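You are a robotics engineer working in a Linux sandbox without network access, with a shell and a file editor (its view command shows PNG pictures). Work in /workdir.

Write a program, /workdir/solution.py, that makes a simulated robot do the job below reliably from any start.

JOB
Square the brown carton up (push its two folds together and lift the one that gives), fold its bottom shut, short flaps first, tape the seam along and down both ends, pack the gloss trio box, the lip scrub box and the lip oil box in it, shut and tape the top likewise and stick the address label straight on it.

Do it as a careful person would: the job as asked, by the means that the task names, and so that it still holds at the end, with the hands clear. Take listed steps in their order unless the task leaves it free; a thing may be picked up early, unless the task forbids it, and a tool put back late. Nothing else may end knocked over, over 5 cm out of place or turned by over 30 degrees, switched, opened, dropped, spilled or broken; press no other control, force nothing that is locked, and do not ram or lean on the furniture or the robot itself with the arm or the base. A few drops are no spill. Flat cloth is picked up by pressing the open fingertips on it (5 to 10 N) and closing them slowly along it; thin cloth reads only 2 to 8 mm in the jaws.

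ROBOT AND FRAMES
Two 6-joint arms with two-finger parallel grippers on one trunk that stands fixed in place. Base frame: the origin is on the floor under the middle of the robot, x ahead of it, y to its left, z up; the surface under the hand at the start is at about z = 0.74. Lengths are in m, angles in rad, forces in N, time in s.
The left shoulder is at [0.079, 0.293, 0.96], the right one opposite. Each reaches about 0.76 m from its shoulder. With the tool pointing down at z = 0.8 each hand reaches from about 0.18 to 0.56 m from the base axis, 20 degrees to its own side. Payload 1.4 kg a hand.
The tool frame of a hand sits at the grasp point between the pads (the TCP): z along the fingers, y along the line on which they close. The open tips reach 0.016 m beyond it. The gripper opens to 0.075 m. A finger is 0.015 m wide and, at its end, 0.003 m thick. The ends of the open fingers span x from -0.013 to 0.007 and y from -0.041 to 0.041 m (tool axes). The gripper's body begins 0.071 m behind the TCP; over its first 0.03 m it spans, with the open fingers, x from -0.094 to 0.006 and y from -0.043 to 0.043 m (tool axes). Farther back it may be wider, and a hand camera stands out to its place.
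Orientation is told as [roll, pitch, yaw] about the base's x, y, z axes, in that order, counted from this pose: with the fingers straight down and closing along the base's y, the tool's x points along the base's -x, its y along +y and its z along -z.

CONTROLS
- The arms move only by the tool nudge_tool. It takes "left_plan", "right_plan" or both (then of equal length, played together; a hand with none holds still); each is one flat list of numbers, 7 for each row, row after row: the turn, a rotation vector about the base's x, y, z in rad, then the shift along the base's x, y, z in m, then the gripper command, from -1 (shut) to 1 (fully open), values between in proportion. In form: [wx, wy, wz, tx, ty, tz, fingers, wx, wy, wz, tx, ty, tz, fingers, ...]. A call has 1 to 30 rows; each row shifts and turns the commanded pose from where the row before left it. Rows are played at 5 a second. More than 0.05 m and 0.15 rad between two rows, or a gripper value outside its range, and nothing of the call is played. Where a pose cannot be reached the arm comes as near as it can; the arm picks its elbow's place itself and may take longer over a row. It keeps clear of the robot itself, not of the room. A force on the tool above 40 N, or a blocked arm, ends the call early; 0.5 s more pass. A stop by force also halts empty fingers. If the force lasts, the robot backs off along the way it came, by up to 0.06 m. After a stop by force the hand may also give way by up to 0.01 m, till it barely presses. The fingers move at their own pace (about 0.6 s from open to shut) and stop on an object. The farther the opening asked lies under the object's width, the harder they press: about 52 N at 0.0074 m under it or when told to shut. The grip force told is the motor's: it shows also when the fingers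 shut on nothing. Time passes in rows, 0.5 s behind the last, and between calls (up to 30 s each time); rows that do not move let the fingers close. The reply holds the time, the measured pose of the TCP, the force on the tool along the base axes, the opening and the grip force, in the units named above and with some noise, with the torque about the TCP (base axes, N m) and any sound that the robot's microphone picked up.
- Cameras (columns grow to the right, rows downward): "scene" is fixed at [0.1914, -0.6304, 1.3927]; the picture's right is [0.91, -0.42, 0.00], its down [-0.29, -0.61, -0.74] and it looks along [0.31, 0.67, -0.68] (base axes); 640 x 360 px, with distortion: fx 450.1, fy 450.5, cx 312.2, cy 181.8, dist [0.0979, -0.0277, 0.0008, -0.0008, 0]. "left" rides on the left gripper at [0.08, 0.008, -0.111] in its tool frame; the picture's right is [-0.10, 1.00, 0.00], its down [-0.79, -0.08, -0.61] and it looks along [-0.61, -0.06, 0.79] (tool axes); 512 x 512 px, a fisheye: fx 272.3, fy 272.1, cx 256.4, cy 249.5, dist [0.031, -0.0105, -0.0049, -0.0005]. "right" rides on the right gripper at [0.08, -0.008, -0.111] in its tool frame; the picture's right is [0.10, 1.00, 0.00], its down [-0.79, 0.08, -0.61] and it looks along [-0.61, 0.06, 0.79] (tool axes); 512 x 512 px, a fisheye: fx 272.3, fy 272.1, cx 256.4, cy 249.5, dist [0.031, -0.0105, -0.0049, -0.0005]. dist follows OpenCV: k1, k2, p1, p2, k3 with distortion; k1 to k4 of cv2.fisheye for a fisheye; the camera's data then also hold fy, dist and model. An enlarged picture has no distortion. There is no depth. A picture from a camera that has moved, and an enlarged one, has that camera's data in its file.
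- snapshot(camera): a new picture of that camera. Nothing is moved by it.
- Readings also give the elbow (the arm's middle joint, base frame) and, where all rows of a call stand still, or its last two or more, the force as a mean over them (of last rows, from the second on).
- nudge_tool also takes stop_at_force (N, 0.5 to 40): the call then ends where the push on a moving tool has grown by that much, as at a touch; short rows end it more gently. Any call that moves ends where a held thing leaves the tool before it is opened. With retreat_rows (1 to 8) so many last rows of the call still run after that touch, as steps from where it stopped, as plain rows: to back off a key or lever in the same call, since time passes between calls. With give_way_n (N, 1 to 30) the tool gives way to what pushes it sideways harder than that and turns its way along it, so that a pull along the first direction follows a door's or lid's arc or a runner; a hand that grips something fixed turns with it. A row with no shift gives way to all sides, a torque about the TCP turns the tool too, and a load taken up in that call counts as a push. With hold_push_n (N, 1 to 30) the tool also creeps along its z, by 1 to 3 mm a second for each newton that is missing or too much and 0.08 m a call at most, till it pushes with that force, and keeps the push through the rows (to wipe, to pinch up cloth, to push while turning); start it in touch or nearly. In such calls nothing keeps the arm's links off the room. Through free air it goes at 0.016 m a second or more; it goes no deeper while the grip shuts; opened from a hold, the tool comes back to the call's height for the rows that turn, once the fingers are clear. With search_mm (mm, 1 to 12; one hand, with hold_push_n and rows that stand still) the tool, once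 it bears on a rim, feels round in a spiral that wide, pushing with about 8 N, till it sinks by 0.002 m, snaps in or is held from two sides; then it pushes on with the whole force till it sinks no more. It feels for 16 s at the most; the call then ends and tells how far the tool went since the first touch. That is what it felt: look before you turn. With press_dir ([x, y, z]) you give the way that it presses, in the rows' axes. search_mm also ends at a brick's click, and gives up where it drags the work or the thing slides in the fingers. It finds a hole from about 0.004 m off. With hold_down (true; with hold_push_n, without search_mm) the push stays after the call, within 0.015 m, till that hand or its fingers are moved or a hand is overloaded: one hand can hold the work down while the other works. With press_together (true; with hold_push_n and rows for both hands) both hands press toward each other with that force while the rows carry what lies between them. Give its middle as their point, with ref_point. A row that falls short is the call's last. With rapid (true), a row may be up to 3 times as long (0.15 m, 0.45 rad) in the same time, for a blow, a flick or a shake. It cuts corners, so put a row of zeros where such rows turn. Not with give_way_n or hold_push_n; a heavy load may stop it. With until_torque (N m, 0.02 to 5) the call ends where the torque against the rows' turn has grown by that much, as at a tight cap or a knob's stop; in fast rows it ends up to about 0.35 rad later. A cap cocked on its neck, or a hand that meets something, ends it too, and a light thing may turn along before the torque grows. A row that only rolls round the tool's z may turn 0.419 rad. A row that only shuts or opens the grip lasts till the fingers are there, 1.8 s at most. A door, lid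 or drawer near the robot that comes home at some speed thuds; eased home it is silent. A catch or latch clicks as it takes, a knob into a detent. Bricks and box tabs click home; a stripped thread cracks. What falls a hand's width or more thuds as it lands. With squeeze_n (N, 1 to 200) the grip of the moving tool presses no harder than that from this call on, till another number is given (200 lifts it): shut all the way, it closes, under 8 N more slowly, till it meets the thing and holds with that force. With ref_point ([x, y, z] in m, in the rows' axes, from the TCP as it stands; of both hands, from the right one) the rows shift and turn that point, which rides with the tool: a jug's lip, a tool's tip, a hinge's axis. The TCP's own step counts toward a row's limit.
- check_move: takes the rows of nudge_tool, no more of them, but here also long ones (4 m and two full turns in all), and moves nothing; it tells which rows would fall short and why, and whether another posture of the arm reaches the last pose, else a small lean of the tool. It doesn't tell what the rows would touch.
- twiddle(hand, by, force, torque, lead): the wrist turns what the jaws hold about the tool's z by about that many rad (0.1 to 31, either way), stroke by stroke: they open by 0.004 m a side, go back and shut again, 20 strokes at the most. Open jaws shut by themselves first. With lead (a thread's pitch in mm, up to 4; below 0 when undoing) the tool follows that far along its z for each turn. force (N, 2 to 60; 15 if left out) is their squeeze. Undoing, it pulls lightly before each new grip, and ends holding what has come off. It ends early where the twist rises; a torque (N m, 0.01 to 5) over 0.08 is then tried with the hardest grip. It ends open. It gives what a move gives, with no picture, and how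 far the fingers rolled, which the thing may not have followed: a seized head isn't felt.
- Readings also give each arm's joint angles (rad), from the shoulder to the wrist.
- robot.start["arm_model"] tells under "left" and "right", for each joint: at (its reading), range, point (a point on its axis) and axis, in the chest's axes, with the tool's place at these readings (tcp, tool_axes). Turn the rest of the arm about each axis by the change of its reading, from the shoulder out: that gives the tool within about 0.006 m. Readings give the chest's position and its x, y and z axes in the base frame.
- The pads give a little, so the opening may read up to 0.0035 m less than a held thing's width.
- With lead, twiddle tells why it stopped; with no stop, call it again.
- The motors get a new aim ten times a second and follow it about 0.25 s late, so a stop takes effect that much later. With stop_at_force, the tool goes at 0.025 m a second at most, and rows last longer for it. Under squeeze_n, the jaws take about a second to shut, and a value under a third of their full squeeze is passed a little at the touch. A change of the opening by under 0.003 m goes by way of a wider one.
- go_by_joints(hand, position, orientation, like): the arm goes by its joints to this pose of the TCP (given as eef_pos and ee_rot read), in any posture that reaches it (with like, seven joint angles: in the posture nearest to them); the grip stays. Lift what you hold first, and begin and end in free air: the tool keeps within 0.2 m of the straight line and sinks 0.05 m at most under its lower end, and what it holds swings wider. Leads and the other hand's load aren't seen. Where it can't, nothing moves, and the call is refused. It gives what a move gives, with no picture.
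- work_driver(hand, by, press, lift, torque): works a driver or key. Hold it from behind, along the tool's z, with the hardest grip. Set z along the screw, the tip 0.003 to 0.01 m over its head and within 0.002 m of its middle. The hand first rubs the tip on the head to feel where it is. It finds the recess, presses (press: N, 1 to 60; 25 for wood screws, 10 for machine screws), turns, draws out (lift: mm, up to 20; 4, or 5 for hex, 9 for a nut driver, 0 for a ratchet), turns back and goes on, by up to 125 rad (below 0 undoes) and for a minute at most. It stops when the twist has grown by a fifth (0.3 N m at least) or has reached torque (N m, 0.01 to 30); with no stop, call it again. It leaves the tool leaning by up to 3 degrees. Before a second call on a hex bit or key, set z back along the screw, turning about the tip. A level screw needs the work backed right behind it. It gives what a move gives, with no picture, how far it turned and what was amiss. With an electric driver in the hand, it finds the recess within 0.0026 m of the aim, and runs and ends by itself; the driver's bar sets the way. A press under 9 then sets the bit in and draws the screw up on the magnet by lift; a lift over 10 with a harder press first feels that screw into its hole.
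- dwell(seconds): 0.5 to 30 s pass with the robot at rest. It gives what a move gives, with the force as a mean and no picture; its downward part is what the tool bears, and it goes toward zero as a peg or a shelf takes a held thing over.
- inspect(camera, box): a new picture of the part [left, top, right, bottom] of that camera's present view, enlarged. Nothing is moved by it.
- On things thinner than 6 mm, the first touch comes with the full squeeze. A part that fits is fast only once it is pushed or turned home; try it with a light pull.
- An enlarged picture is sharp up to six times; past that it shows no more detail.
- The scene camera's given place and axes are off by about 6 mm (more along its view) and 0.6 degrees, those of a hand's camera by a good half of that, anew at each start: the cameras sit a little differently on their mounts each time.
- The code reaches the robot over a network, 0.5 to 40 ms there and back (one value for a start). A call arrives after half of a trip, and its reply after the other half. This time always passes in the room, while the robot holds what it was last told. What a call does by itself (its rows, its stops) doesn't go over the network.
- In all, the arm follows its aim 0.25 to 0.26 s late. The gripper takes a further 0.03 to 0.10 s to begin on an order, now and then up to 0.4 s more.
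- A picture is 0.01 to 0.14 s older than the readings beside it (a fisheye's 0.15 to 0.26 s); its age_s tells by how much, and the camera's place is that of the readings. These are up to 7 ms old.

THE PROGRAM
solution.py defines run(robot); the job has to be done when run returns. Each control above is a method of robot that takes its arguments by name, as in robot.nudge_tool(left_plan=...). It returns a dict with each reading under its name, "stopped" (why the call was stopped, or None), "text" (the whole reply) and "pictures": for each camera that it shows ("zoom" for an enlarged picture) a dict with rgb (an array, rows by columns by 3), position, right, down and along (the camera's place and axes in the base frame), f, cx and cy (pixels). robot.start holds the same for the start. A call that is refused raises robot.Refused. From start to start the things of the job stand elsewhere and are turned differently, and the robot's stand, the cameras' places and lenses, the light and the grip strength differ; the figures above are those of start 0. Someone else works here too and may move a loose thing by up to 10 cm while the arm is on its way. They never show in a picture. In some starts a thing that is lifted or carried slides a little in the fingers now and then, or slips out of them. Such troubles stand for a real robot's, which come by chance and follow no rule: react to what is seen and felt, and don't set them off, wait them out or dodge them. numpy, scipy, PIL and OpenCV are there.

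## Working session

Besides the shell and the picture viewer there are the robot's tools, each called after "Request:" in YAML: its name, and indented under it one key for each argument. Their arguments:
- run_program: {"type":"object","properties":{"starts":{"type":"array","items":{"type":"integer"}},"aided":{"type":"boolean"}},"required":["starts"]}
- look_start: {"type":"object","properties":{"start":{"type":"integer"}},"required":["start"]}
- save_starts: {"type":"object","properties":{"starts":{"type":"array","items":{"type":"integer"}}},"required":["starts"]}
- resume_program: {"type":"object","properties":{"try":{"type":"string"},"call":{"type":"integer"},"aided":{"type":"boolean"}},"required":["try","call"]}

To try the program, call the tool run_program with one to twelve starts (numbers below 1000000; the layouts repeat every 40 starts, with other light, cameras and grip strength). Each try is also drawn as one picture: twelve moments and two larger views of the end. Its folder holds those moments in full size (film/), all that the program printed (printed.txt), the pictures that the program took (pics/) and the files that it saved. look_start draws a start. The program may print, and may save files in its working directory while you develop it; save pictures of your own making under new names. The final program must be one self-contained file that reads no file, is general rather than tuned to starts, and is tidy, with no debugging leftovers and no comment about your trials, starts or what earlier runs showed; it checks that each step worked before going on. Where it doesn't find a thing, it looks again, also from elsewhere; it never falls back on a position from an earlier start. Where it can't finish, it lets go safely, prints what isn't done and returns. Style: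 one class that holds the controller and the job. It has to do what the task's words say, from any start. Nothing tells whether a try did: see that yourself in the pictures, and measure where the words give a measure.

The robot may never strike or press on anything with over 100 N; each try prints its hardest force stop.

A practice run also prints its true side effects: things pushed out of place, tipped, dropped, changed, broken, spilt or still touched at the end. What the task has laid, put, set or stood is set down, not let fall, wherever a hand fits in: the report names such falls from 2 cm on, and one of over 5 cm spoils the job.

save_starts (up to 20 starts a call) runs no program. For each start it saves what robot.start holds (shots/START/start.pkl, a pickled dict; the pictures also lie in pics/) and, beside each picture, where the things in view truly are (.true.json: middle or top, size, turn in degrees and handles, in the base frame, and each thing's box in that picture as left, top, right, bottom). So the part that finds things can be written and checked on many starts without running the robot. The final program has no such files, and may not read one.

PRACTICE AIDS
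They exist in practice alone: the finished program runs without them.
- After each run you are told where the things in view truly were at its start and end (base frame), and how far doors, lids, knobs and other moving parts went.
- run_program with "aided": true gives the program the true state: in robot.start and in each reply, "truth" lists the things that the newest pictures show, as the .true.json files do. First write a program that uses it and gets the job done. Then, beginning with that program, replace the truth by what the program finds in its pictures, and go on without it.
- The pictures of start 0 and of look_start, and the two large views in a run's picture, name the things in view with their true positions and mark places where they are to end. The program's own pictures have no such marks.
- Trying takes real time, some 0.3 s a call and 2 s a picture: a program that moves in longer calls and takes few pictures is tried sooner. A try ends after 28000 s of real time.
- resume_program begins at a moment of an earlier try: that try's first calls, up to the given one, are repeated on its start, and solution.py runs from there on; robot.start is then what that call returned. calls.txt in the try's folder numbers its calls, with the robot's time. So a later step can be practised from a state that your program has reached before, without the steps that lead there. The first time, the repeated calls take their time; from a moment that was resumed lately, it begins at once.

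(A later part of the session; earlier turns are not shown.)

```bash
cd /workdir; for n in 2 5 14; do echo == $n; grep "square:" runs/049_start$n/moves.txt | tail -14 | sed 's/<logged:[0-9]*//; s/ w0//g; s/ q[-0-9,]*//g; s/square//' | cut -c1-130; done; echo; grep -A8 "STEP 7" runs/049_start5/moves.txt | sed 's/<[a-z_]*:[0-9]*//; s/ w[0-9]*//g' | cut -c1-180;  grep -A8 "STEP 7" runs/049_start14/moves.txt | sed 's/<[a-z_]*:[0-9]*//; s/ w[0-9]*//g' | cut -c1-180
```

```text
== 2
164 t337 :1324 r:405,-397,803 lag2,-1,-12 F-3,2,0 bw=178
165 t340 :1327 l:389,37,753 lag11,-7,2 F-2,3,6 r:399,-394,755 lag8,0,-3 F0,-1,8 bw=178
166 t341 :1330 r:399,-393,756 lag9,-1,1 F0,0,-3 bw=178
167 t343 :1332 r:400,-362,756 lag7,-5,0 F5,-4,-1 bw=178
168 t345 :1337 l:389,33,754 lag10,-3,-1 F-4,18,9 r:403,-355,758 lag4,-14,-3 F-4,-9,1 bw=178
169 t346 :1337 l:389,33,754 lag10,-3,-2 F-4,18,6 r:411,-348,817 lag-5,-9,-2 F1,-14,-1 bw=178
170 t348 :1337 l:390,31,755 lag9,0,-3 F-3,23,3 r:408,-338,822 lag-2,-19,-6 F2,-18,4 lw=26 rw=26 bw=154
171 t350 :1337 l:395,32,755 lag4,0,-2 F4,6,-2 r:409,-307,874 lag-3,-13,-4 F1,-7,1 lw=49 rw=49 bw=131
172 t352 :1337 l:399,30,755 lag0,4,-4 F3,2,-1 r:408,-228,913 lag-5,-17,-2 F-4,-4,2 lw=84 rw=84 bw=96
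173 t354 :1337 l:397,30,752 lag2,5,-2 F0,0,1 r:404,-179,913 lag-1,-17,3 F-5,-4,0 lw=103 rw=103 bw=77
174 t356 :1339 l:395,26,759 lag4,10,-10 F0,0,-2 r:399,-169,906 lag4,-15,9 F-5,-4,2 lw=111 rw=111 bw=69
175 t359 :1340 l:394,154,939 lag3,-3,4 F0,0,-2 rw=108 bw=72 lw=108
176 t362 :1341 r:391,-84,856 lag10,-6,13 F-5,-6,0 rw=129 bw=51 lw=129
178 t374 :1343 r:407,-261,961 lag-3,0,-2 F0,2,-3 lw=82 rw=82 bw=98
== 5
163 t315 :1324 r:397,-368,804 lag0,0,-12 F-5,1,1 bw=178
164 t318 :1327 l:397,62,753 lag6,-2,2 F1,2,2 r:393,-365,753 lag5,0,-1 F0,-2,6 bw=178
165 t319 :1330 r:392,-364,755 lag6,-1,1 F1,-1,-2 bw=178
166 t321 :1332 r:396,-334,755 lag2,-3,0 F4,-4,-2 bw=178
167 t323 :1337 l:396,58,753 lag7,2,0 F1,16,6 r:395,-330,754 lag3,-10,-1 F-2,-12,1 bw=178
168 t325 :1337 l:397,58,753 lag7,2,-1 F-2,14,4 r:405,-322,816 lag-7,-5,-2 F0,-15,-1 bw=178
169 t326 :1337 l:397,56,754 lag6,4,-1 F-5,23,3 r:405,-320,817 lag-7,-7,-3 F0,-20,2 bw=178
170 t328 :1337 l:398,61,753 lag5,1,-1 F2,6,1 r:405,-277,873 lag-7,-14,-6 F0,-7,2 lw=50 rw=50 bw=130
171 t331 :1337 l:401,60,753 lag2,2,-2 F1,2,0 r:406,-198,910 lag-7,-18,-1 F-5,-5,2 lw=84 rw=84 bw=96
172 t333 :1337 l:400,61,753 lag3,3,-3 F0,1,2 r:404,-148,909 lag-4,-18,5 F-5,-5,-1 lw=104 rw=104 bw=76
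173 t334 :1339 l:400,57,762 lag3,8,-12 F1,2,-2 r:402,-138,904 lag-2,-17,9 F-4,-4,3 lw=111 rw=111 bw=69
174 t337 :1340 l:404,182,940 lag0,-2,2 F0,-1,-3 rw=108 bw=72 lw=108
175 t340 :1341 r:395,-61,852 lag7,1,16 F-7,-7,2 rw=132 bw=48 lw=132 ltf=3
177 t352 :1343 r:404,-230,956 lag-4,-1,1 F0,1,-3 lw=86 rw=86 bw=94
== 14
133 t261 :1324 r:406,-359,800 lag7,-1,-8 F-6,2,1 bw=178
134 t263 :1327 l:401,72,754 lag10,-3,1 F-1,2,8 r:405,-355,754 lag8,-1,-2 F0,-1,7 bw=178
135 t264 :1330 r:404,-355,755 lag9,-2,2 F-1,0,-3 bw=178
136 t266 :1332 r:409,-329,757 lag4,1,-1 F5,-6,-2 bw=178
137 t268 :1337 l:402,67,755 lag9,2,-1 F-1,16,10 r:408,-326,757 lag5,-5,-2 F-2,-13,2 bw=178
138 t270 :1337 l:403,67,755 lag8,2,-1 F-4,17,7 r:424,-317,818 lag-13,0,-4 F1,-16,1 bw=178
139 t272 :1337 l:404,65,756 lag7,4,-2 F-3,22,4 r:422,-305,827 lag-11,-13,-12 F0,-20,4 lw=28 rw=28 bw=152
140 t274 :1337 l:405,71,755 lag6,-1,-2 F2,8,2 r:421,-269,877 lag-10,-12,-9 F0,-8,2 lw=51 rw=51 bw=129
141 t276 :1337 l:404,73,754 lag7,-2,-1 F-1,5,3 r:417,-184,916 lag-6,-23,-6 F-4,-5,3 lw=85 rw=85 bw=95
142 t278 :1337 l:408,70,753 lag3,4,-1 F1,1,0 r:415,-133,914 lag-4,-24,1 F-6,-4,-1 lw=106 rw=106 bw=74
143 t279 :1339 l:408,67,761 lag3,7,-10 F1,2,0 r:414,-125,911 lag-2,-22,4 F-4,-4,4 lw=112 rw=112 bw=68
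144 t282 :1340 l:410,190,941 lag0,-1,3 F1,-1,-3 rw=109 bw=71 lw=109
145 t285 :1341 r:412,-55,875 lag-2,4,-6 F-6,-8,8 rw=135 bw=45 lw=135
147 t297 :1343 r:415,-219,962 lag-3,-3,-4 F0,1,-3 rw=84 bw=96 lw=84

STEP 7 tip the carton on its end call 374 t802 real 1060
375 t811 roll:1380 l:473,28,893 lag8,-6,-2 F1,0,3 q-13,50,112,-62,152,-86 bw=92 bbf=90 fbf=90 lbf=90 rbf=90 lw=88 rw=88
376 t817 roll:1380 r:340,-212,912 lag-2,2,-12 F4,1,2 q22,-32,160,-2,87,-49 bw=92 fbf=90 bbf=90 lbf=90 rbf=90 lw=88 rw=88
377 t818 roll:1382 l:458,4,874 lag8,-4,-3 F1,1,3 q-17,53,113,-67,149,-86 r:351,-188,884 lag2,2,-4 F-3,-3,0 q27,-20,160,-14,91,-46 bw=92 fbf=90 bbf=90 lbf=90 rbf=90 lw=88 rw=88
378 t820 roll:1382 l:451,-9,874 lag8,-2,-2 F7,5,-1 q-19,53,114,-69,146,-88 r:358,-176,885 lag2,0,-5 F-8,-9,0 q29,-16,158,-16,92,-45 bw=92 fbf=90 bbf=90 lbf=90 rbf=90 lw=88 rw=88
379 t825 roll:1382 l:422,64,920 lag-6,7,-38 F-2,6,7 q-12,44,78,68,138,-77 r:363,-121,893 lag-12,8,-15 F-10,-9,5 q8,35,95,65,27,-48 bbf=90 bw=92 fbf=90 rbf=90 lbf=90 rw=88 btf=18 lw
380 t827 roll:1382 l:423,64,917 lag-6,7,-54 F3,9,14 q-12,45,80,67,141,-77 r:361,-120,888 lag-9,6,-29 F-1,-14,10 q7,37,96,64,24,-47 bbf=90 bw=92 fbf=90 rbf=90 lbf=90 rw=88 btf=18 lw
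381 t829 roll:1382 l:422,105,871 lag9,-4,-4 F-7,-2,1 q-8,50,77,72,131,-71 r:341,-146,876 lag-2,0,-14 F4,1,0 q5,36,99,69,28,-56 bw=92 fbf=90 bbf=90 btf=6 lbf=90 rbf=90 lw=88 rw=88
382 t832 see_carton:1123 l:357,83,1031 lag10,-3,0 F5,-1,2 q-16,8,96,67,122,-101 fbf=90 bbf=90 lbf=90 rbf=90 lw=88 rw=88 bw=92 btf=6
STEP 7 tip the carton on its end call 329 t700 real 925
330 t707 roll:1380 l:484,28,892 lag7,-3,-1 F0,0,3 q-14,54,108,-64,154,-88 bw=92 bbf=90 lbf=90 rbf=90 lw=88 fbf=90 rw=88
331 t713 roll:1380 r:331,-204,903 lag6,2,-5 F1,-2,4 q24,-29,165,-13,86,-46 bw=92 bbf=90 fbf=90 lbf=90 rbf=90 lw=88 rw=88
332 t715 roll:1382 l:470,5,875 lag5,-2,-4 F0,0,3 q-18,56,109,-68,151,-89 r:343,-181,881 lag10,2,-2 F-3,-2,1 q29,-15,164,-26,90,-44 bw=92 bbf=90 fbf=90 lbf=90 rbf=90 lw=88 rw=88
333 t716 roll:1382 l:458,-5,872 lag10,-2,-1 F7,4,-3 q-19,56,111,-70,150,-90 r:352,-170,882 lag8,0,-4 F-7,-7,2 q30,-12,162,-28,91,-43 bw=92 fbf=90 bbf=90 lbf=90 lw=88 rbf=90 rw=88
334 t721 roll:1382 l:401,76,884 lag6,-3,0 F-5,7,0 q-14,37,96,53,133,-88 r:357,-118,884 lag3,1,-6 F-8,-5,0 q9,40,94,64,24,-49 bw=92 fbf=90 bbf=90 lbf=90 lw=88 rbf=90 rw=88
335 t723 roll:1382 l:402,76,867 lag6,-4,-1 F2,7,3 q-14,39,97,51,133,-88 r:355,-116,874 lag5,-1,-15 F-1,-8,4 q9,42,94,63,23,-49 bw=92 bbf=90 fbf=90 lbf=90 rbf=90 lw=88 rw=88
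336 t725 roll:1382 l:411,108,869 lag6,-2,0 F-5,0,0 q-9,41,94,56,132,-81 r:348,-150,875 lag3,0,-12 F3,1,0 q4,41,95,72,26,-61 bw=92 fbf=90 bbf=90 lbf=90 lw=88 rbf=90 rw=88
337 t727 see_carton:1123 l:386,145,960 lag4,-1,2 F5,0,-1 q0,28,104,62,149,-69 fbf=90 bw=92 lbf=90 lw=88 rbf=90 bbf=90 rw=88
```

```bash
cd /workdir; ls; wc -l src/*; cat b.sh
```

```text
__pycache__
b.sh
cal1.py
dbg.py
dev.py
dry.py
dv.py
e1.py
e10.py
e11.py
e12.py
e13.py
e14.py
e15.py
e16.py
e17.py
e18.py
e2.py
e3.py
e4.py
e5.py
e6.py
e7.py
e8.py
e9.py
ed.py
fake.py
ff.py
fl.py
g1.py
gn.py
ik1.py
ik2.py
lf.py
lg.sh
lib.py
lib2.py
lib3.py
lk.py
maps.py
mk.sh
mont.py
nv.py
old
pics
ro.py
runs
sh.py
shots
solution.py
sq.py
src
src_ctx5
src_ctx6a
src_ctx6b
start0
t1.py
t10.py
t11.py
t12.py
t13.py
t14.py
t15.py
t16.py
t17.py
t18.py
t19.py
t2.py
t20.py
t21.py
t22.py
t23.py
t24.py
t3.py
t30.py
t31.py
t32.py
t33.py
t34.py
t35.py
t36.py
t4.py
t5.py
t6.py
t6b.py
t7.py
t8.py
t9.py
top.py
v
vis.py
   224 src/a_base.py
   241 src/ba_vision.py
   172 src/bb_things.py
   239 src/c_move.py
   249 src/d_see.py
   650 src/e_job.py
   150 src/z_dev.py
  1925 total
#!/bin/sh
# ./b.sh final | ./b.sh LAST [RUN STEP]
cd /workdir
cat src/a_base.py src/ba_vision.py src/bb_things.py src/c_move.py src/d_see.py src/e_job.py > solution.py
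[ "$1" = final ] && exit
cat src/z_dev.py >> solution.py
echo "LAST = ${1:-99}" >> solution.py
if [ -n "$2" ]; then echo "RESUME = ('$2', $3)" >> solution.py; grep "^STEP $3 " runs/$2/log.txt; else echo "RESUME = None" >> solution.py; fi
python3 -m py_compile solution.py
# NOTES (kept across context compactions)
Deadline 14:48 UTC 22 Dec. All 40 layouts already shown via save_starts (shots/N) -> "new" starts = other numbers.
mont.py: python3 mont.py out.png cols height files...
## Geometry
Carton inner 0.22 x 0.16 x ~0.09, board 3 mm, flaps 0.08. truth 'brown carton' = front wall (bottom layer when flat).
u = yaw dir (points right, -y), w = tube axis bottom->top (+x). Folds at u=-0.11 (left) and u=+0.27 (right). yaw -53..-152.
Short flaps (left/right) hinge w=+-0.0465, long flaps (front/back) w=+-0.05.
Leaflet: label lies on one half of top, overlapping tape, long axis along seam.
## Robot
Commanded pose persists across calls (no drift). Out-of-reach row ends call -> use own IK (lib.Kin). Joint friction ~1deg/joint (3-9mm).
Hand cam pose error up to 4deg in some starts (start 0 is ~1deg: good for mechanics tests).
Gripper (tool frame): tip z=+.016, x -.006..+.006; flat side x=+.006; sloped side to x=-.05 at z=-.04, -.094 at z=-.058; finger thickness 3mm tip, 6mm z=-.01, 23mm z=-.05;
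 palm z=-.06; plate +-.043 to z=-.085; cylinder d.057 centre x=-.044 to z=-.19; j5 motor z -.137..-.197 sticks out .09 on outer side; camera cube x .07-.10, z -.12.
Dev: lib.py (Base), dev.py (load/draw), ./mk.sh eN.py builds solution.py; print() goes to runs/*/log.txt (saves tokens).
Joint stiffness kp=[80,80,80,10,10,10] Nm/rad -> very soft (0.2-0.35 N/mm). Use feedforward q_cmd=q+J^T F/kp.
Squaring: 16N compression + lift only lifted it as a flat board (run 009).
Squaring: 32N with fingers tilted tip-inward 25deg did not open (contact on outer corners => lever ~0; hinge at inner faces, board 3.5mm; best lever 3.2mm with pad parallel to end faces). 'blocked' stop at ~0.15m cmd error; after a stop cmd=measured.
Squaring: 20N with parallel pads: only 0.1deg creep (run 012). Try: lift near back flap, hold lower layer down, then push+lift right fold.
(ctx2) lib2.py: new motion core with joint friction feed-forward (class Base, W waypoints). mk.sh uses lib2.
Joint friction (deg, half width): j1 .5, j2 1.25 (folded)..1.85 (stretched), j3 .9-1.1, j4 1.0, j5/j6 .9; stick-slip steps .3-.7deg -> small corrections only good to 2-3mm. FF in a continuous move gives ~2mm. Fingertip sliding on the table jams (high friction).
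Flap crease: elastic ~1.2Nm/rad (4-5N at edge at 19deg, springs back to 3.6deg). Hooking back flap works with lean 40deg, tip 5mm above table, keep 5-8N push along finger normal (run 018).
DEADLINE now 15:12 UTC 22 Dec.
SQUARING WORKS (run 019, e7.py): closed fingers, closing dir along u; left leaning out 25deg (undercut), right leaning in 8deg (overhang); 15N, lift right fold 60mm, then 25N -> opens to 25deg (limited by fold height).
Walls spring back ~62deg (92->30, 117->52): must over-fold to ~152. Opens at 15-20N. Base.save()/states.pkl restores my controller state on resume_program; s.mem for own data.
```

```bash
cd /workdir; cat src/a_base.py src/c_move.py
```

```text
"""Squares up a flat carton, shuts and tapes its bottom, packs three boxes, shuts and tapes its top and labels it.

Lengths are in m. Angles are in degrees, except joint angles and rotation vectors, which are in rad.
"""
import re
from collections import namedtuple
from functools import cache, partial, reduce
from itertools import product

import cv2
import numpy as np
from scipy.ndimage import gaussian_filter1d, maximum_filter1d
from scipy.spatial.transform import Rotation

EX, EY, EZ = np.eye(3)
DEG = np.pi / 180
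HANDS = ('left', 'right')
OTHER = {'left': 'right', 'right': 'left'}
TABLE = .74


class Trouble(Exception):
    """A step did not go as it should."""


# ---------------------------------------------------------------- geometry

Box = namedtuple('Box', 'c R half')


def vec(*values):
    return np.array(values, float)


def dot(a, b):
    return np.einsum('...i,...i', a, b)


def length(v):
    return np.sqrt(dot(v, v))


def unit(v):
    return v / (length(v)[..., None] + 1e-12)


def cos(angle):
    return np.cos(angle * DEG)


def sin(angle):
    return np.sin(angle * DEG)


def mix(a, b, angle):
    """The direction a, turned by the angle toward the direction b, which is square to it."""
    return a * cos(angle) + b * sin(angle)


def heading(angle):
    return mix(EX, EY, angle)


def yaw_of(v):
    return np.arctan2(v[1], v[0]) / DEG


def wrap(angle, period=360):
    return (angle + period / 2) % period - period / 2


def turn(rotation_vector):
    return cv2.Rodrigues(np.asarray(rotation_vector, float))[0]


def turn_of(R):
    return Rotation.from_matrix(R).as_rotvec()


def yawed(angle):
    return turn(EZ * angle * DEG)


def frame_zx(z, x):
    z = unit(z)
    x = unit(x - z * (x @ z))
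    return np.c_[x, np.cross(z, x), z]


def frame_zy(z, y):
    return frame_zx(z, np.cross(y, z))


def at_height(p, z):
    return vec(p[0], p[1], z)


def box_gap(box, points):
    d = np.abs((points - box.c) @ box.R) - box.half
    return length(np.maximum(d, 0)) + np.minimum(reduce(np.maximum, d.T).T, 0)


def corners(box):
    return box.c + (box.half * list(product((-1, 1), repeat=3))) @ box.R.T


def ball_gap(a, b):
    return (length(a[0][..., :, None, :] - b[0][..., None, :, :]) - a[1][:, None] - b[1]).min((-1, -2))


# ---------------------------------------------------------------- the arms

# Where an arm's first joint lies, and the axes of its mount.
Arm = namedtuple('Arm', 'root R')
ARMS = {'left': Arm(vec(.06, .3, .96), np.eye(3)), 'right': Arm(vec(.06, -.3, .96), np.eye(3))}
SHOULDER, UPPER_ARM, FOREARM, WRIST, HAND, HAND_OFFSET, ELBOW_BEND = .02, .264, .2523, .0739, .1664, .044, 13.76 * DEG
LIMITS = np.array([[-140, 140], [-88, 118], [14, 175], [-88, 88], [2, 178], [-118, 118]]) * DEG
STIFFNESS = vec(80, 80, 80, 10, 10, 10)
FRICTION = vec(.45, 1.25, .9, 1, .85, .85) * DEG
TIP = vec(0, 0, .016)
LENS = vec(.08, 0, -.111)
FINGER_BALLS = np.array([[0, .002, .011, .005], [-.005, .003, -.003, .008], [-.002, .005, -.02, .008],
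                         [-.022, .005, -.022, .009], [-.006, .01, -.042, .012], [-.024, .01, -.042, .012],
                         [-.045, .01, -.045, .012]])
PALM_BALLS = np.array([[x, y, -.072, .018] for x in (-.079, -.044, -.009) for y in (-.028, 0, .028)]
                      + [[-.044, 0, z, .032] for z in (-.11, -.14, -.17)]
                      + [[.035, 0, -.11, .02], [.085, 0, -.12, .024]])
FINGER_ENDS = [0, 1, 2, 3, 7, 8, 9, 10]

# A waypoint: pose of the TCP, grip command, and the force that the tool is to exert at its point `at`.
Way = namedtuple('Way', 'p R grip force at', defaults=(None, None, None, None, TIP))
# A joint target: angles, the side on which each joint's friction lies, the wrench to exert, grip command.
Target = namedtuple('Target', 'q side wrench grip')
# What a hand holds: its name, the grasp in its frame, the balls that cover it in the tool's frame, and its weight.
Load = namedtuple('Load', 'name grasp balls weight')


def forward(arm, q):
    """Position and axes of the TCP, and a point on and the direction of each joint's axis."""
    q1, q2, q3, q4, q5, q6 = np.moveaxis(np.asarray(q, float), -1, 0)[..., None]
    ahead, left, high = arm.R.T
    out, side = np.cos(q1) * ahead + np.sin(q1) * left, np.cos(q1) * left - np.sin(q1) * ahead

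    def lean(angle):
        return np.cos(angle) * high + np.sin(angle) * out

    shoulder = arm.root + SHOULDER * out
    elbow = shoulder + UPPER_ARM * lean(q2)
    wrist = elbow + FOREARM * lean(q2 + q3 - ELBOW_BEND)
    link, up = lean(q2 + q3 + q4), lean(q2 + q3 + q4 - np.pi / 2)
    knuckle = wrist + WRIST * link
    z, across = link * np.sin(q5) + side * np.cos(q5), side * np.sin(q5) - link * np.cos(q5)
    x, y = across * np.sin(q6) - up * np.cos(q6), across * np.cos(q6) + up * np.sin(q6)
    return (knuckle + HAND * z + HAND_OFFSET * x, np.stack([x, y, z], -1),
            np.stack([arm.root + 0 * out, shoulder, elbow, wrist, knuckle, knuckle], -2),
            np.stack([high + 0 * out, side, side, side, -up, z], -2))


def inverse(arm, p, R):
    """Joint angles for a pose, and their least distance from a limit (below 0: out of reach)."""
    x, y, z = np.moveaxis(arm.R.T @ R, -1, 0)
    knuckle = (p - arm.root) @ arm.R - HAND * z - HAND_OFFSET * x
    q1 = np.arctan2(knuckle[..., 1], knuckle[..., 0])
    c, s = np.cos(q1)[..., None], np.sin(q1)[..., None]
    out, side = c * EX + s * EY, c * EY - s * EX
    link = np.arctan2(-z[..., 2], dot(z, out)) + np.pi / 2
    r, t = dot(knuckle, out) - SHOULDER - WRIST * np.sin(link), knuckle[..., 2] - WRIST * np.cos(link)
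    stretch = (r * r + t * t - UPPER_ARM ** 2 - FOREARM ** 2) / (2 * UPPER_ARM * FOREARM)
    bend = np.arccos(np.clip(stretch, -1, 1))
    q2 = np.arctan2(r, t) - np.arctan2(FOREARM * np.sin(bend), UPPER_ARM + FOREARM * np.cos(bend))
    q3 = bend + ELBOW_BEND
    up = np.sin(link)[..., None] * EZ - np.cos(link)[..., None] * out
    q = np.stack([q1, q2, q3, link - q2 - q3, np.arccos(np.clip(dot(z, side), -1, 1)),
                  np.arctan2(dot(y, up), -dot(x, up))], -1)
    return q, np.minimum(q - LIMITS[:, 0], LIMITS[:, 1] - q).min(-1) - np.maximum(stretch - 1, 0)


def jacobian(arm, q):
    p, _, points, axes = forward(arm, q)
    return np.vstack([np.cross(axes, p - points).T, axes.T])


def arm_balls(arm, q, grip, held=None):
    """Centres and radii of the balls that cover the hand, the arm and what is held."""
    p, R, points, axes = forward(arm, q)
    finger = FINGER_BALLS + vec(0, .01875 * (grip + 1), 0, 0)
    local = np.vstack([finger, finger * vec(1, -1, 1, 1), PALM_BALLS] + ([] if held is None else [held]))
    t = np.linspace(.2, 1, 5)[:, None]
    centres = [p[..., None, :] + local[:, :3] @ np.swapaxes(R, -1, -2), points[..., 4:5, :] - .06 * axes[..., 4:5, :]]
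    centres += [points[..., i:i + 1, :] * (1 - t) + points[..., i + 1:i + 2, :] * t for i in (2, 1)]
    return np.concatenate(centres, -2), np.r_[local[:, 3], .04, [.042] * 5, [.05] * 5]


def opening(width):
    """The grip command that opens the jaws this wide."""
    return min(width / .0375 - 1, 1)


def tip(p, R, grip=None, force=None, at=TIP):
    """The waypoint that puts the tool's point `at` at p."""
    return Way(p - R @ at, R, grip, force, at)


def poke(p, R, way, force=None):
    """Shut fingers, with the corner of their tip that leads along `way` at p."""
    return tip(p, R, -1, force, TIP + np.clip(3 * way @ R, -1, 1) * vec(.006, .003, 0))


def shifted(way, shift):
    return way._replace(p=way.p + shift)


def fan(z, x, spreads=(12, 24), rolls=range(0, 360, 30)):
    """Tool orientations round the direction z, the nearest first."""
    tilts = [0 * EX] + [heading(way) * spread * DEG for spread in spreads for way in range(0, 360, 45)]
    return [frame_zx(z, x) @ turn(tilt) @ yawed(roll) for tilt in tilts for roll in rolls]


def pace(rows, gentle_end):
    """The fractions of a stretch that are done after each row."""
    done = np.cumsum([1] * int(np.ceil(rows - .999)) + [.6, .3, .1] if gentle_end and rows > 1.5
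                     else [1] * int(np.ceil(rows - 1e-6)))
    return done / done[-1]


class Packer:
    """The controller and the job."""

    def __init__(self, robot):
        self.robot, self.reading = robot, robot.start
        self.rng = np.random.default_rng(0)
        self.error = {h: np.zeros(18) for h in HANDS}
        self.arm = dict(ARMS)
        self.wood = {h: np.zeros(3) for h in HANDS}
        self.bias = {h: np.zeros(6) for h in HANDS}
        self.held = {h: None for h in HANDS}
        self.sent, self.target, self.mount = {}, {}, {}
        for h in HANDS:
            self.take_over(h, opening(self.reading[h + '_grip_width']))
        self.room = {'table': Box(vec(.6, 0, TABLE - .1), np.eye(3), vec(1, 2, .1)),
                     'trunk': Box(vec(-.025, 0, .86), np.eye(3), vec(.197, .425, .025)),
                     'mast': Box(vec(-.1, 0, 1.3), np.eye(3), vec(.08, .08, .5))}
        self.table_top = self.carton = self.gun_home = self.zone = None
        self.spots, self.heard = {}, ''

    # ------------------------------------------------------------ moving

    def read_pose(self, h):
        R = Rotation.from_euler('xyz', self.reading[h + '_ee_rot']).as_matrix() * vec(-1, 1, -1)
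        return np.array(self.reading[h + '_eef_pos']), R

    def joints(self, h):
        return inverse(ARMS[h], *self.read_pose(h))[0] + self.error[h][:6]

    def pose(self, h):
        return Way(*forward(self.arm[h], self.joints(h))[:2])

    def wanted(self, h):
        return Way(*forward(self.arm[h], self.target[h].q)[:2])

    def lag(self, h, at=TIP):
        """How far the tool's point `at` has still to go to where it is wanted."""
        wanted, pose = self.wanted(h), self.pose(h)
        return wanted.p + wanted.R @ at - pose.p - pose.R @ at

    def width(self, h):
        return self.reading[h + '_grip_width']

    def take_over(self, h, grip):
        """Goes on from where the arm stands."""
        self.sent[h] = self.read_pose(h)
        self.target[h] = Target(self.joints(h), np.zeros(6), np.zeros(6), grip)
        self.bias[h] = np.zeros(6)

    def wait(self, seconds):
        self.reading = self.robot.dwell(seconds=seconds)

    def command_for(self, h, target):
        """The pose to send so that the soft joints come to rest at the target and exert its wrench."""
        wrench, held = target.wrench, self.held[h]
        if held:
            wrench = wrench + held.weight * np.r_[EZ, np.cross(forward(self.arm[h], target.q)[1] @ held.balls[:, :3].mean(0), EZ)]
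        q = (target.q - self.error[h][:6] + self.bias[h] + FRICTION * target.side
             + jacobian(self.arm[h], target.q).T @ wrench / STIFFNESS)
        return forward(ARMS[h], np.clip(q, LIMITS[:, 0] + .005, LIMITS[:, 1] - .005))[:2]

    def trim(self, h, free=(), at=TIP):
        """Makes up for what the joints trail by, but not for a trail of the point `at` along the directions `free`."""
        target = self.target[h]
        error = target.q - self.joints(h)
        if len(free):
            J = jacobian(self.arm[h], target.q)
            N = np.array(free) @ (J[:3] + np.cross(J[3:].T, self.wanted(h).R @ at).T)
            error = error - (N / STIFFNESS).T @ np.linalg.solve((N / STIFFNESS) @ N.T, N @ error)
        most = vec(4, 4, 4, 12, 12, 12) * DEG
        self.bias[h] = np.clip(self.bias[h] + .7 * error, -most, most)
        self.target[h] = target._replace(side=np.clip(target.side + error / (.4 * DEG), -1, 1))

    @staticmethod
    def next_target(before, q, wrench, grip):
        return Target(q, np.clip(before.side + (q - before.q) / (.15 * DEG), -1, 1), wrench, grip)

    def play(self, targets):
        """Sends a list of joint targets, one for each moving hand in each row."""
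        rows, sent = [], {h: self.sent[h] for h in targets[0]}
        for target in targets:
            step = {}
            for h in sent:
                p, R = self.command_for(h, target[h])
                step[h] = np.r_[turn_of(R @ sent[h][1].T), p - sent[h][0]]
            n = int(max(max(length(x[:3]) / .149, length(x[3:]) / .0495) for x in step.values())) + 1
            for _ in range(n):
                sent = {h: (sent[h][0] + x[3:] / n, turn(x[:3] / n) @ sent[h][1]) for h, x in step.items()}
                rows.append(({h: [*map(float, x / n), float(target[h].grip)] for h, x in step.items()}, sent, target))
        for i in range(0, len(rows), 30):
            part = rows[i:i + 30]
            self.reading = self.robot.nudge_tool(**{h + '_plan': [x for row in part for x in row[0][h]] for h in sent})
            self.sent.update(part[-1][1])
            self.target.update(part[-1][2])
            self.heard += ''.join(re.findall('heard: .*', self.reading['text']))
            if self.reading['stopped'] or 'out of reach' in self.reading['text']:
                for h in sent:
                    self.take_over(h, self.target[h].grip)
                raise Trouble(f"a move was stopped ({self.reading['stopped'] or 'out of reach'})")

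    def move(self, paths, speed=.1, spin=.6, rest=1):
        """Moves the hands together along straight lines through their waypoints."""
        paths = {h: path if isinstance(path, list) else [path] for h, path in paths.items()}
        now, targets, count = {h: self.target[h] for h in paths}, [], max(map(len, paths.values()))
        for i in range(count):
            stretches, rows = {}, 1
            for h, path in paths.items():
                way, (p0, R0) = path[min(i, len(path) - 1)], forward(self.arm[h], now[h].q)[:2]
                p, R = p0 if way.p is None else way.p, R0 if way.R is None else way.R
                force = np.zeros(3) if way.force is None else way.force
                start, rotation = p0 + R0 @ way.at, turn_of(R @ R0.T)
                shift, change = p + R @ way.at - start, np.r_[force, np.cross(R @ way.at, force)] - now[h].wrench
                stretches[h] = way, start, shift, R0, rotation, now[h], change
                rows = max(rows, 5 * length(shift) / speed, 5 * length(rotation) / spin, length(change[:3]) / 4)
            for t in pace(rows, i == count - 1):
                for h, (way, start, shift, R0, rotation, first, change) in stretches.items():
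                    R = turn(rotation * t) @ R0
                    q, margin = inverse(self.arm[h], start + shift * t - R @ way.at, R)
                    if margin < -4 * DEG:
                        raise Trouble(f'the {h} arm cannot reach a place on its way')
                    grip = first.grip if way.grip is None else way.grip
                    now[h] = self.next_target(now[h], q, first.wrench + change * t, grip)
                targets.append(dict(now))
        self.play(targets + targets[-1:] * rest)

    def jaws(self, h, grip):
        self.play([{h: self.target[h]._replace(grip=grip)}] * 5)

    def balls(self, h, q=None, grip=None):
        target = self.target[h]
        return arm_balls(self.arm[h], target.q if q is None else q, target.grip if grip is None else grip,
                         self.held[h] and self.held[h].balls)

    def clearance(self, h, q, grip=None, ignore=(), touching=False, extra=()):
        """Least distance of the arm in the postures q from the room and the other arm."""
        centres, radii = self.balls(h, q, grip)
        if touching:
            radii[FINGER_ENDS] = -1
        joints, t = forward(self.arm[h], q)[2], np.linspace(0, 1, 5)[:, None]
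        boxes = [box for name, box in self.room.items() if not name.startswith(ignore)] + list(extra)
        gaps = [(box_gap(box, centres) - radii).min(-1) for box in boxes]
        gaps.append(ball_gap((centres[..., :-11, :], radii[:-11]), (joints[..., 1:2, :] * (1 - t) + joints[..., 2:3, :] * t, t[:, 0] * 0 + .052)))
        if 'arm' not in ignore:
            gaps.append(ball_gap((centres, radii), self.balls(OTHER[h])) - .01)
        return np.min(gaps, 0)

    def postures(self, h, paths):
        return inverse(self.arm[h], np.array([[way.p for way in path] for path in paths]),
                       np.array([[way.R for way in path] for path in paths]))

    def rate(self, h, paths, ignore=(), room=.015, extra=()):
        """For each path: 1 where it keeps well off the joints' limits and the room, below 0 where it does not."""
        q, margin = self.postures(h, paths)
        score = np.minimum(margin.min(1) / (20 * DEG), 1)
        score[np.abs(np.diff(q, axis=1)).max((1, 2), initial=0) > 2.2] = -1
        some = score > 0
        if some.any():
            gap = self.clearance(h, q[some], paths[0][0].grip, ignore, True, extra).min(1)
            score[some] = np.minimum(score[some], gap / room)
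        return score

    def choose(self, h, options, path_of, ignore=(), room=.015, extra=()):
        """The option whose path rates best, earlier ones being preferred."""
        score = self.rate(h, [path_of(option) for option in options], ignore, room, extra)
        best = np.argmax(score - np.linspace(0, .3, len(options)))
        if score[best] < -.3:
            raise Trouble(f'the {h} hand finds no room for its work')
        return options[best]

    def rate_pair(self, options, path_of, ignore=(), room=.015):
        """The best rating of two paths that the hands follow together, and each hand's option for it."""
        kept, scores, balls = [], [], []
        for h in HANDS:
            paths = [path_of(h, option) for option in options[h]]
            score = self.rate(h, paths, ignore + ('arm',), room) - np.linspace(0, .3, len(paths))
            best = np.argsort(-score)[:30]
            kept.append([options[h][i] for i in best])
            scores.append(score[best])
            balls.append(self.balls(h, self.postures(h, [paths[i] for i in best])[0], paths[0][0].grip))
        gaps = np.array([ball_gap((centres, balls[0][1]), balls[1]).min(-1) for centres in balls[0][0]])
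        worst = np.minimum(np.minimum.outer(*scores), gaps / .025)
        i, j = np.unravel_index(np.argmax(worst + .1 * np.add.outer(*scores)), worst.shape)
        return worst[i, j], {'left': kept[0][i], 'right': kept[1][j]}

    def choose_pair(self, options, path_of, ignore=(), room=.015):
        score, chosen = self.rate_pair(options, path_of, ignore, room)
        if score < -.4:
            raise Trouble('the two hands find no room for their work')
        return chosen

    def route(self, h, goal, grip):
        """The postures by which the arm gets to the goal and keeps off everything."""
        start, t = self.target[h].q, np.linspace(0, 1, 16)[:, None]
        ends = self.clearance(h, np.array([start, goal]), grip)

        def cost(*via):
            legs = list(zip((start, *via), (*via, goal)))
            q = np.concatenate([a + (b - a) * t for a, b in legs])
            p = forward(self.arm[h], q)[0]
            need = np.minimum(ends[0] + .3 * length(p - p[0]), ends[1] + .3 * length(p - p[-1])) - .003
            lack = (np.minimum(need, .03) - self.clearance(h, q, grip)).max()
            return max(lack, 0), sum(np.abs(b - a).max() for a, b in legs)

        best, best_via = cost(), []
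        for i in range(600):
            if best[0] == 0 and (i == 0 or i > 50):
                break
            if len(best_via) and i % 2:
                around, spread = best_via, .3
            else:
                shares = vec(.5) if i % 4 else vec(.1, .9)
                around, spread = start + (goal - start) * shares[:, None] + vec(0, -.15, -.1, 0, 0, 0), 1
            via = around + spread * vec(.3, .35, .35, .35, .3, .15) * self.rng.normal(size=around.shape)
            via = np.clip(via, LIMITS[:, 0] + .1, LIMITS[:, 1] - .1)
            tried = cost(*via)
            if tried < best:
                best, best_via = tried, via
        if best[0] > .015:
            raise Trouble(f'the {h} arm finds no free way')
        return [*best_via, goal]

    def go(self, h, way, spin=.9):
        """Takes the hand through free air to the waypoint."""
        goal, margin = inverse(self.arm[h], way.p, way.R)
        if margin < -2 * DEG:
            raise Trouble(f'the {h} arm cannot reach its place')
        now, targets = self.target[h], []
        grip = now.grip if way.grip is None else way.grip
        self.bias[h] = np.zeros(6)
        for q in self.route(h, goal, max(grip, now.grip)):
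            q0 = now.q
            rows = max(5 * (np.abs(q - q0) * vec(1, 1, 1, .8, .8, .7)).max() / spin,
                       length(forward(self.arm[h], q)[0] - forward(self.arm[h], q0)[0]) / (.06 * spin), 1)
            for t in pace(rows, q is goal):
                now = self.next_target(now, q0 + (q - q0) * t, np.zeros(6), grip)
                targets.append({h: now})
        self.play(targets + targets[-1:])
```

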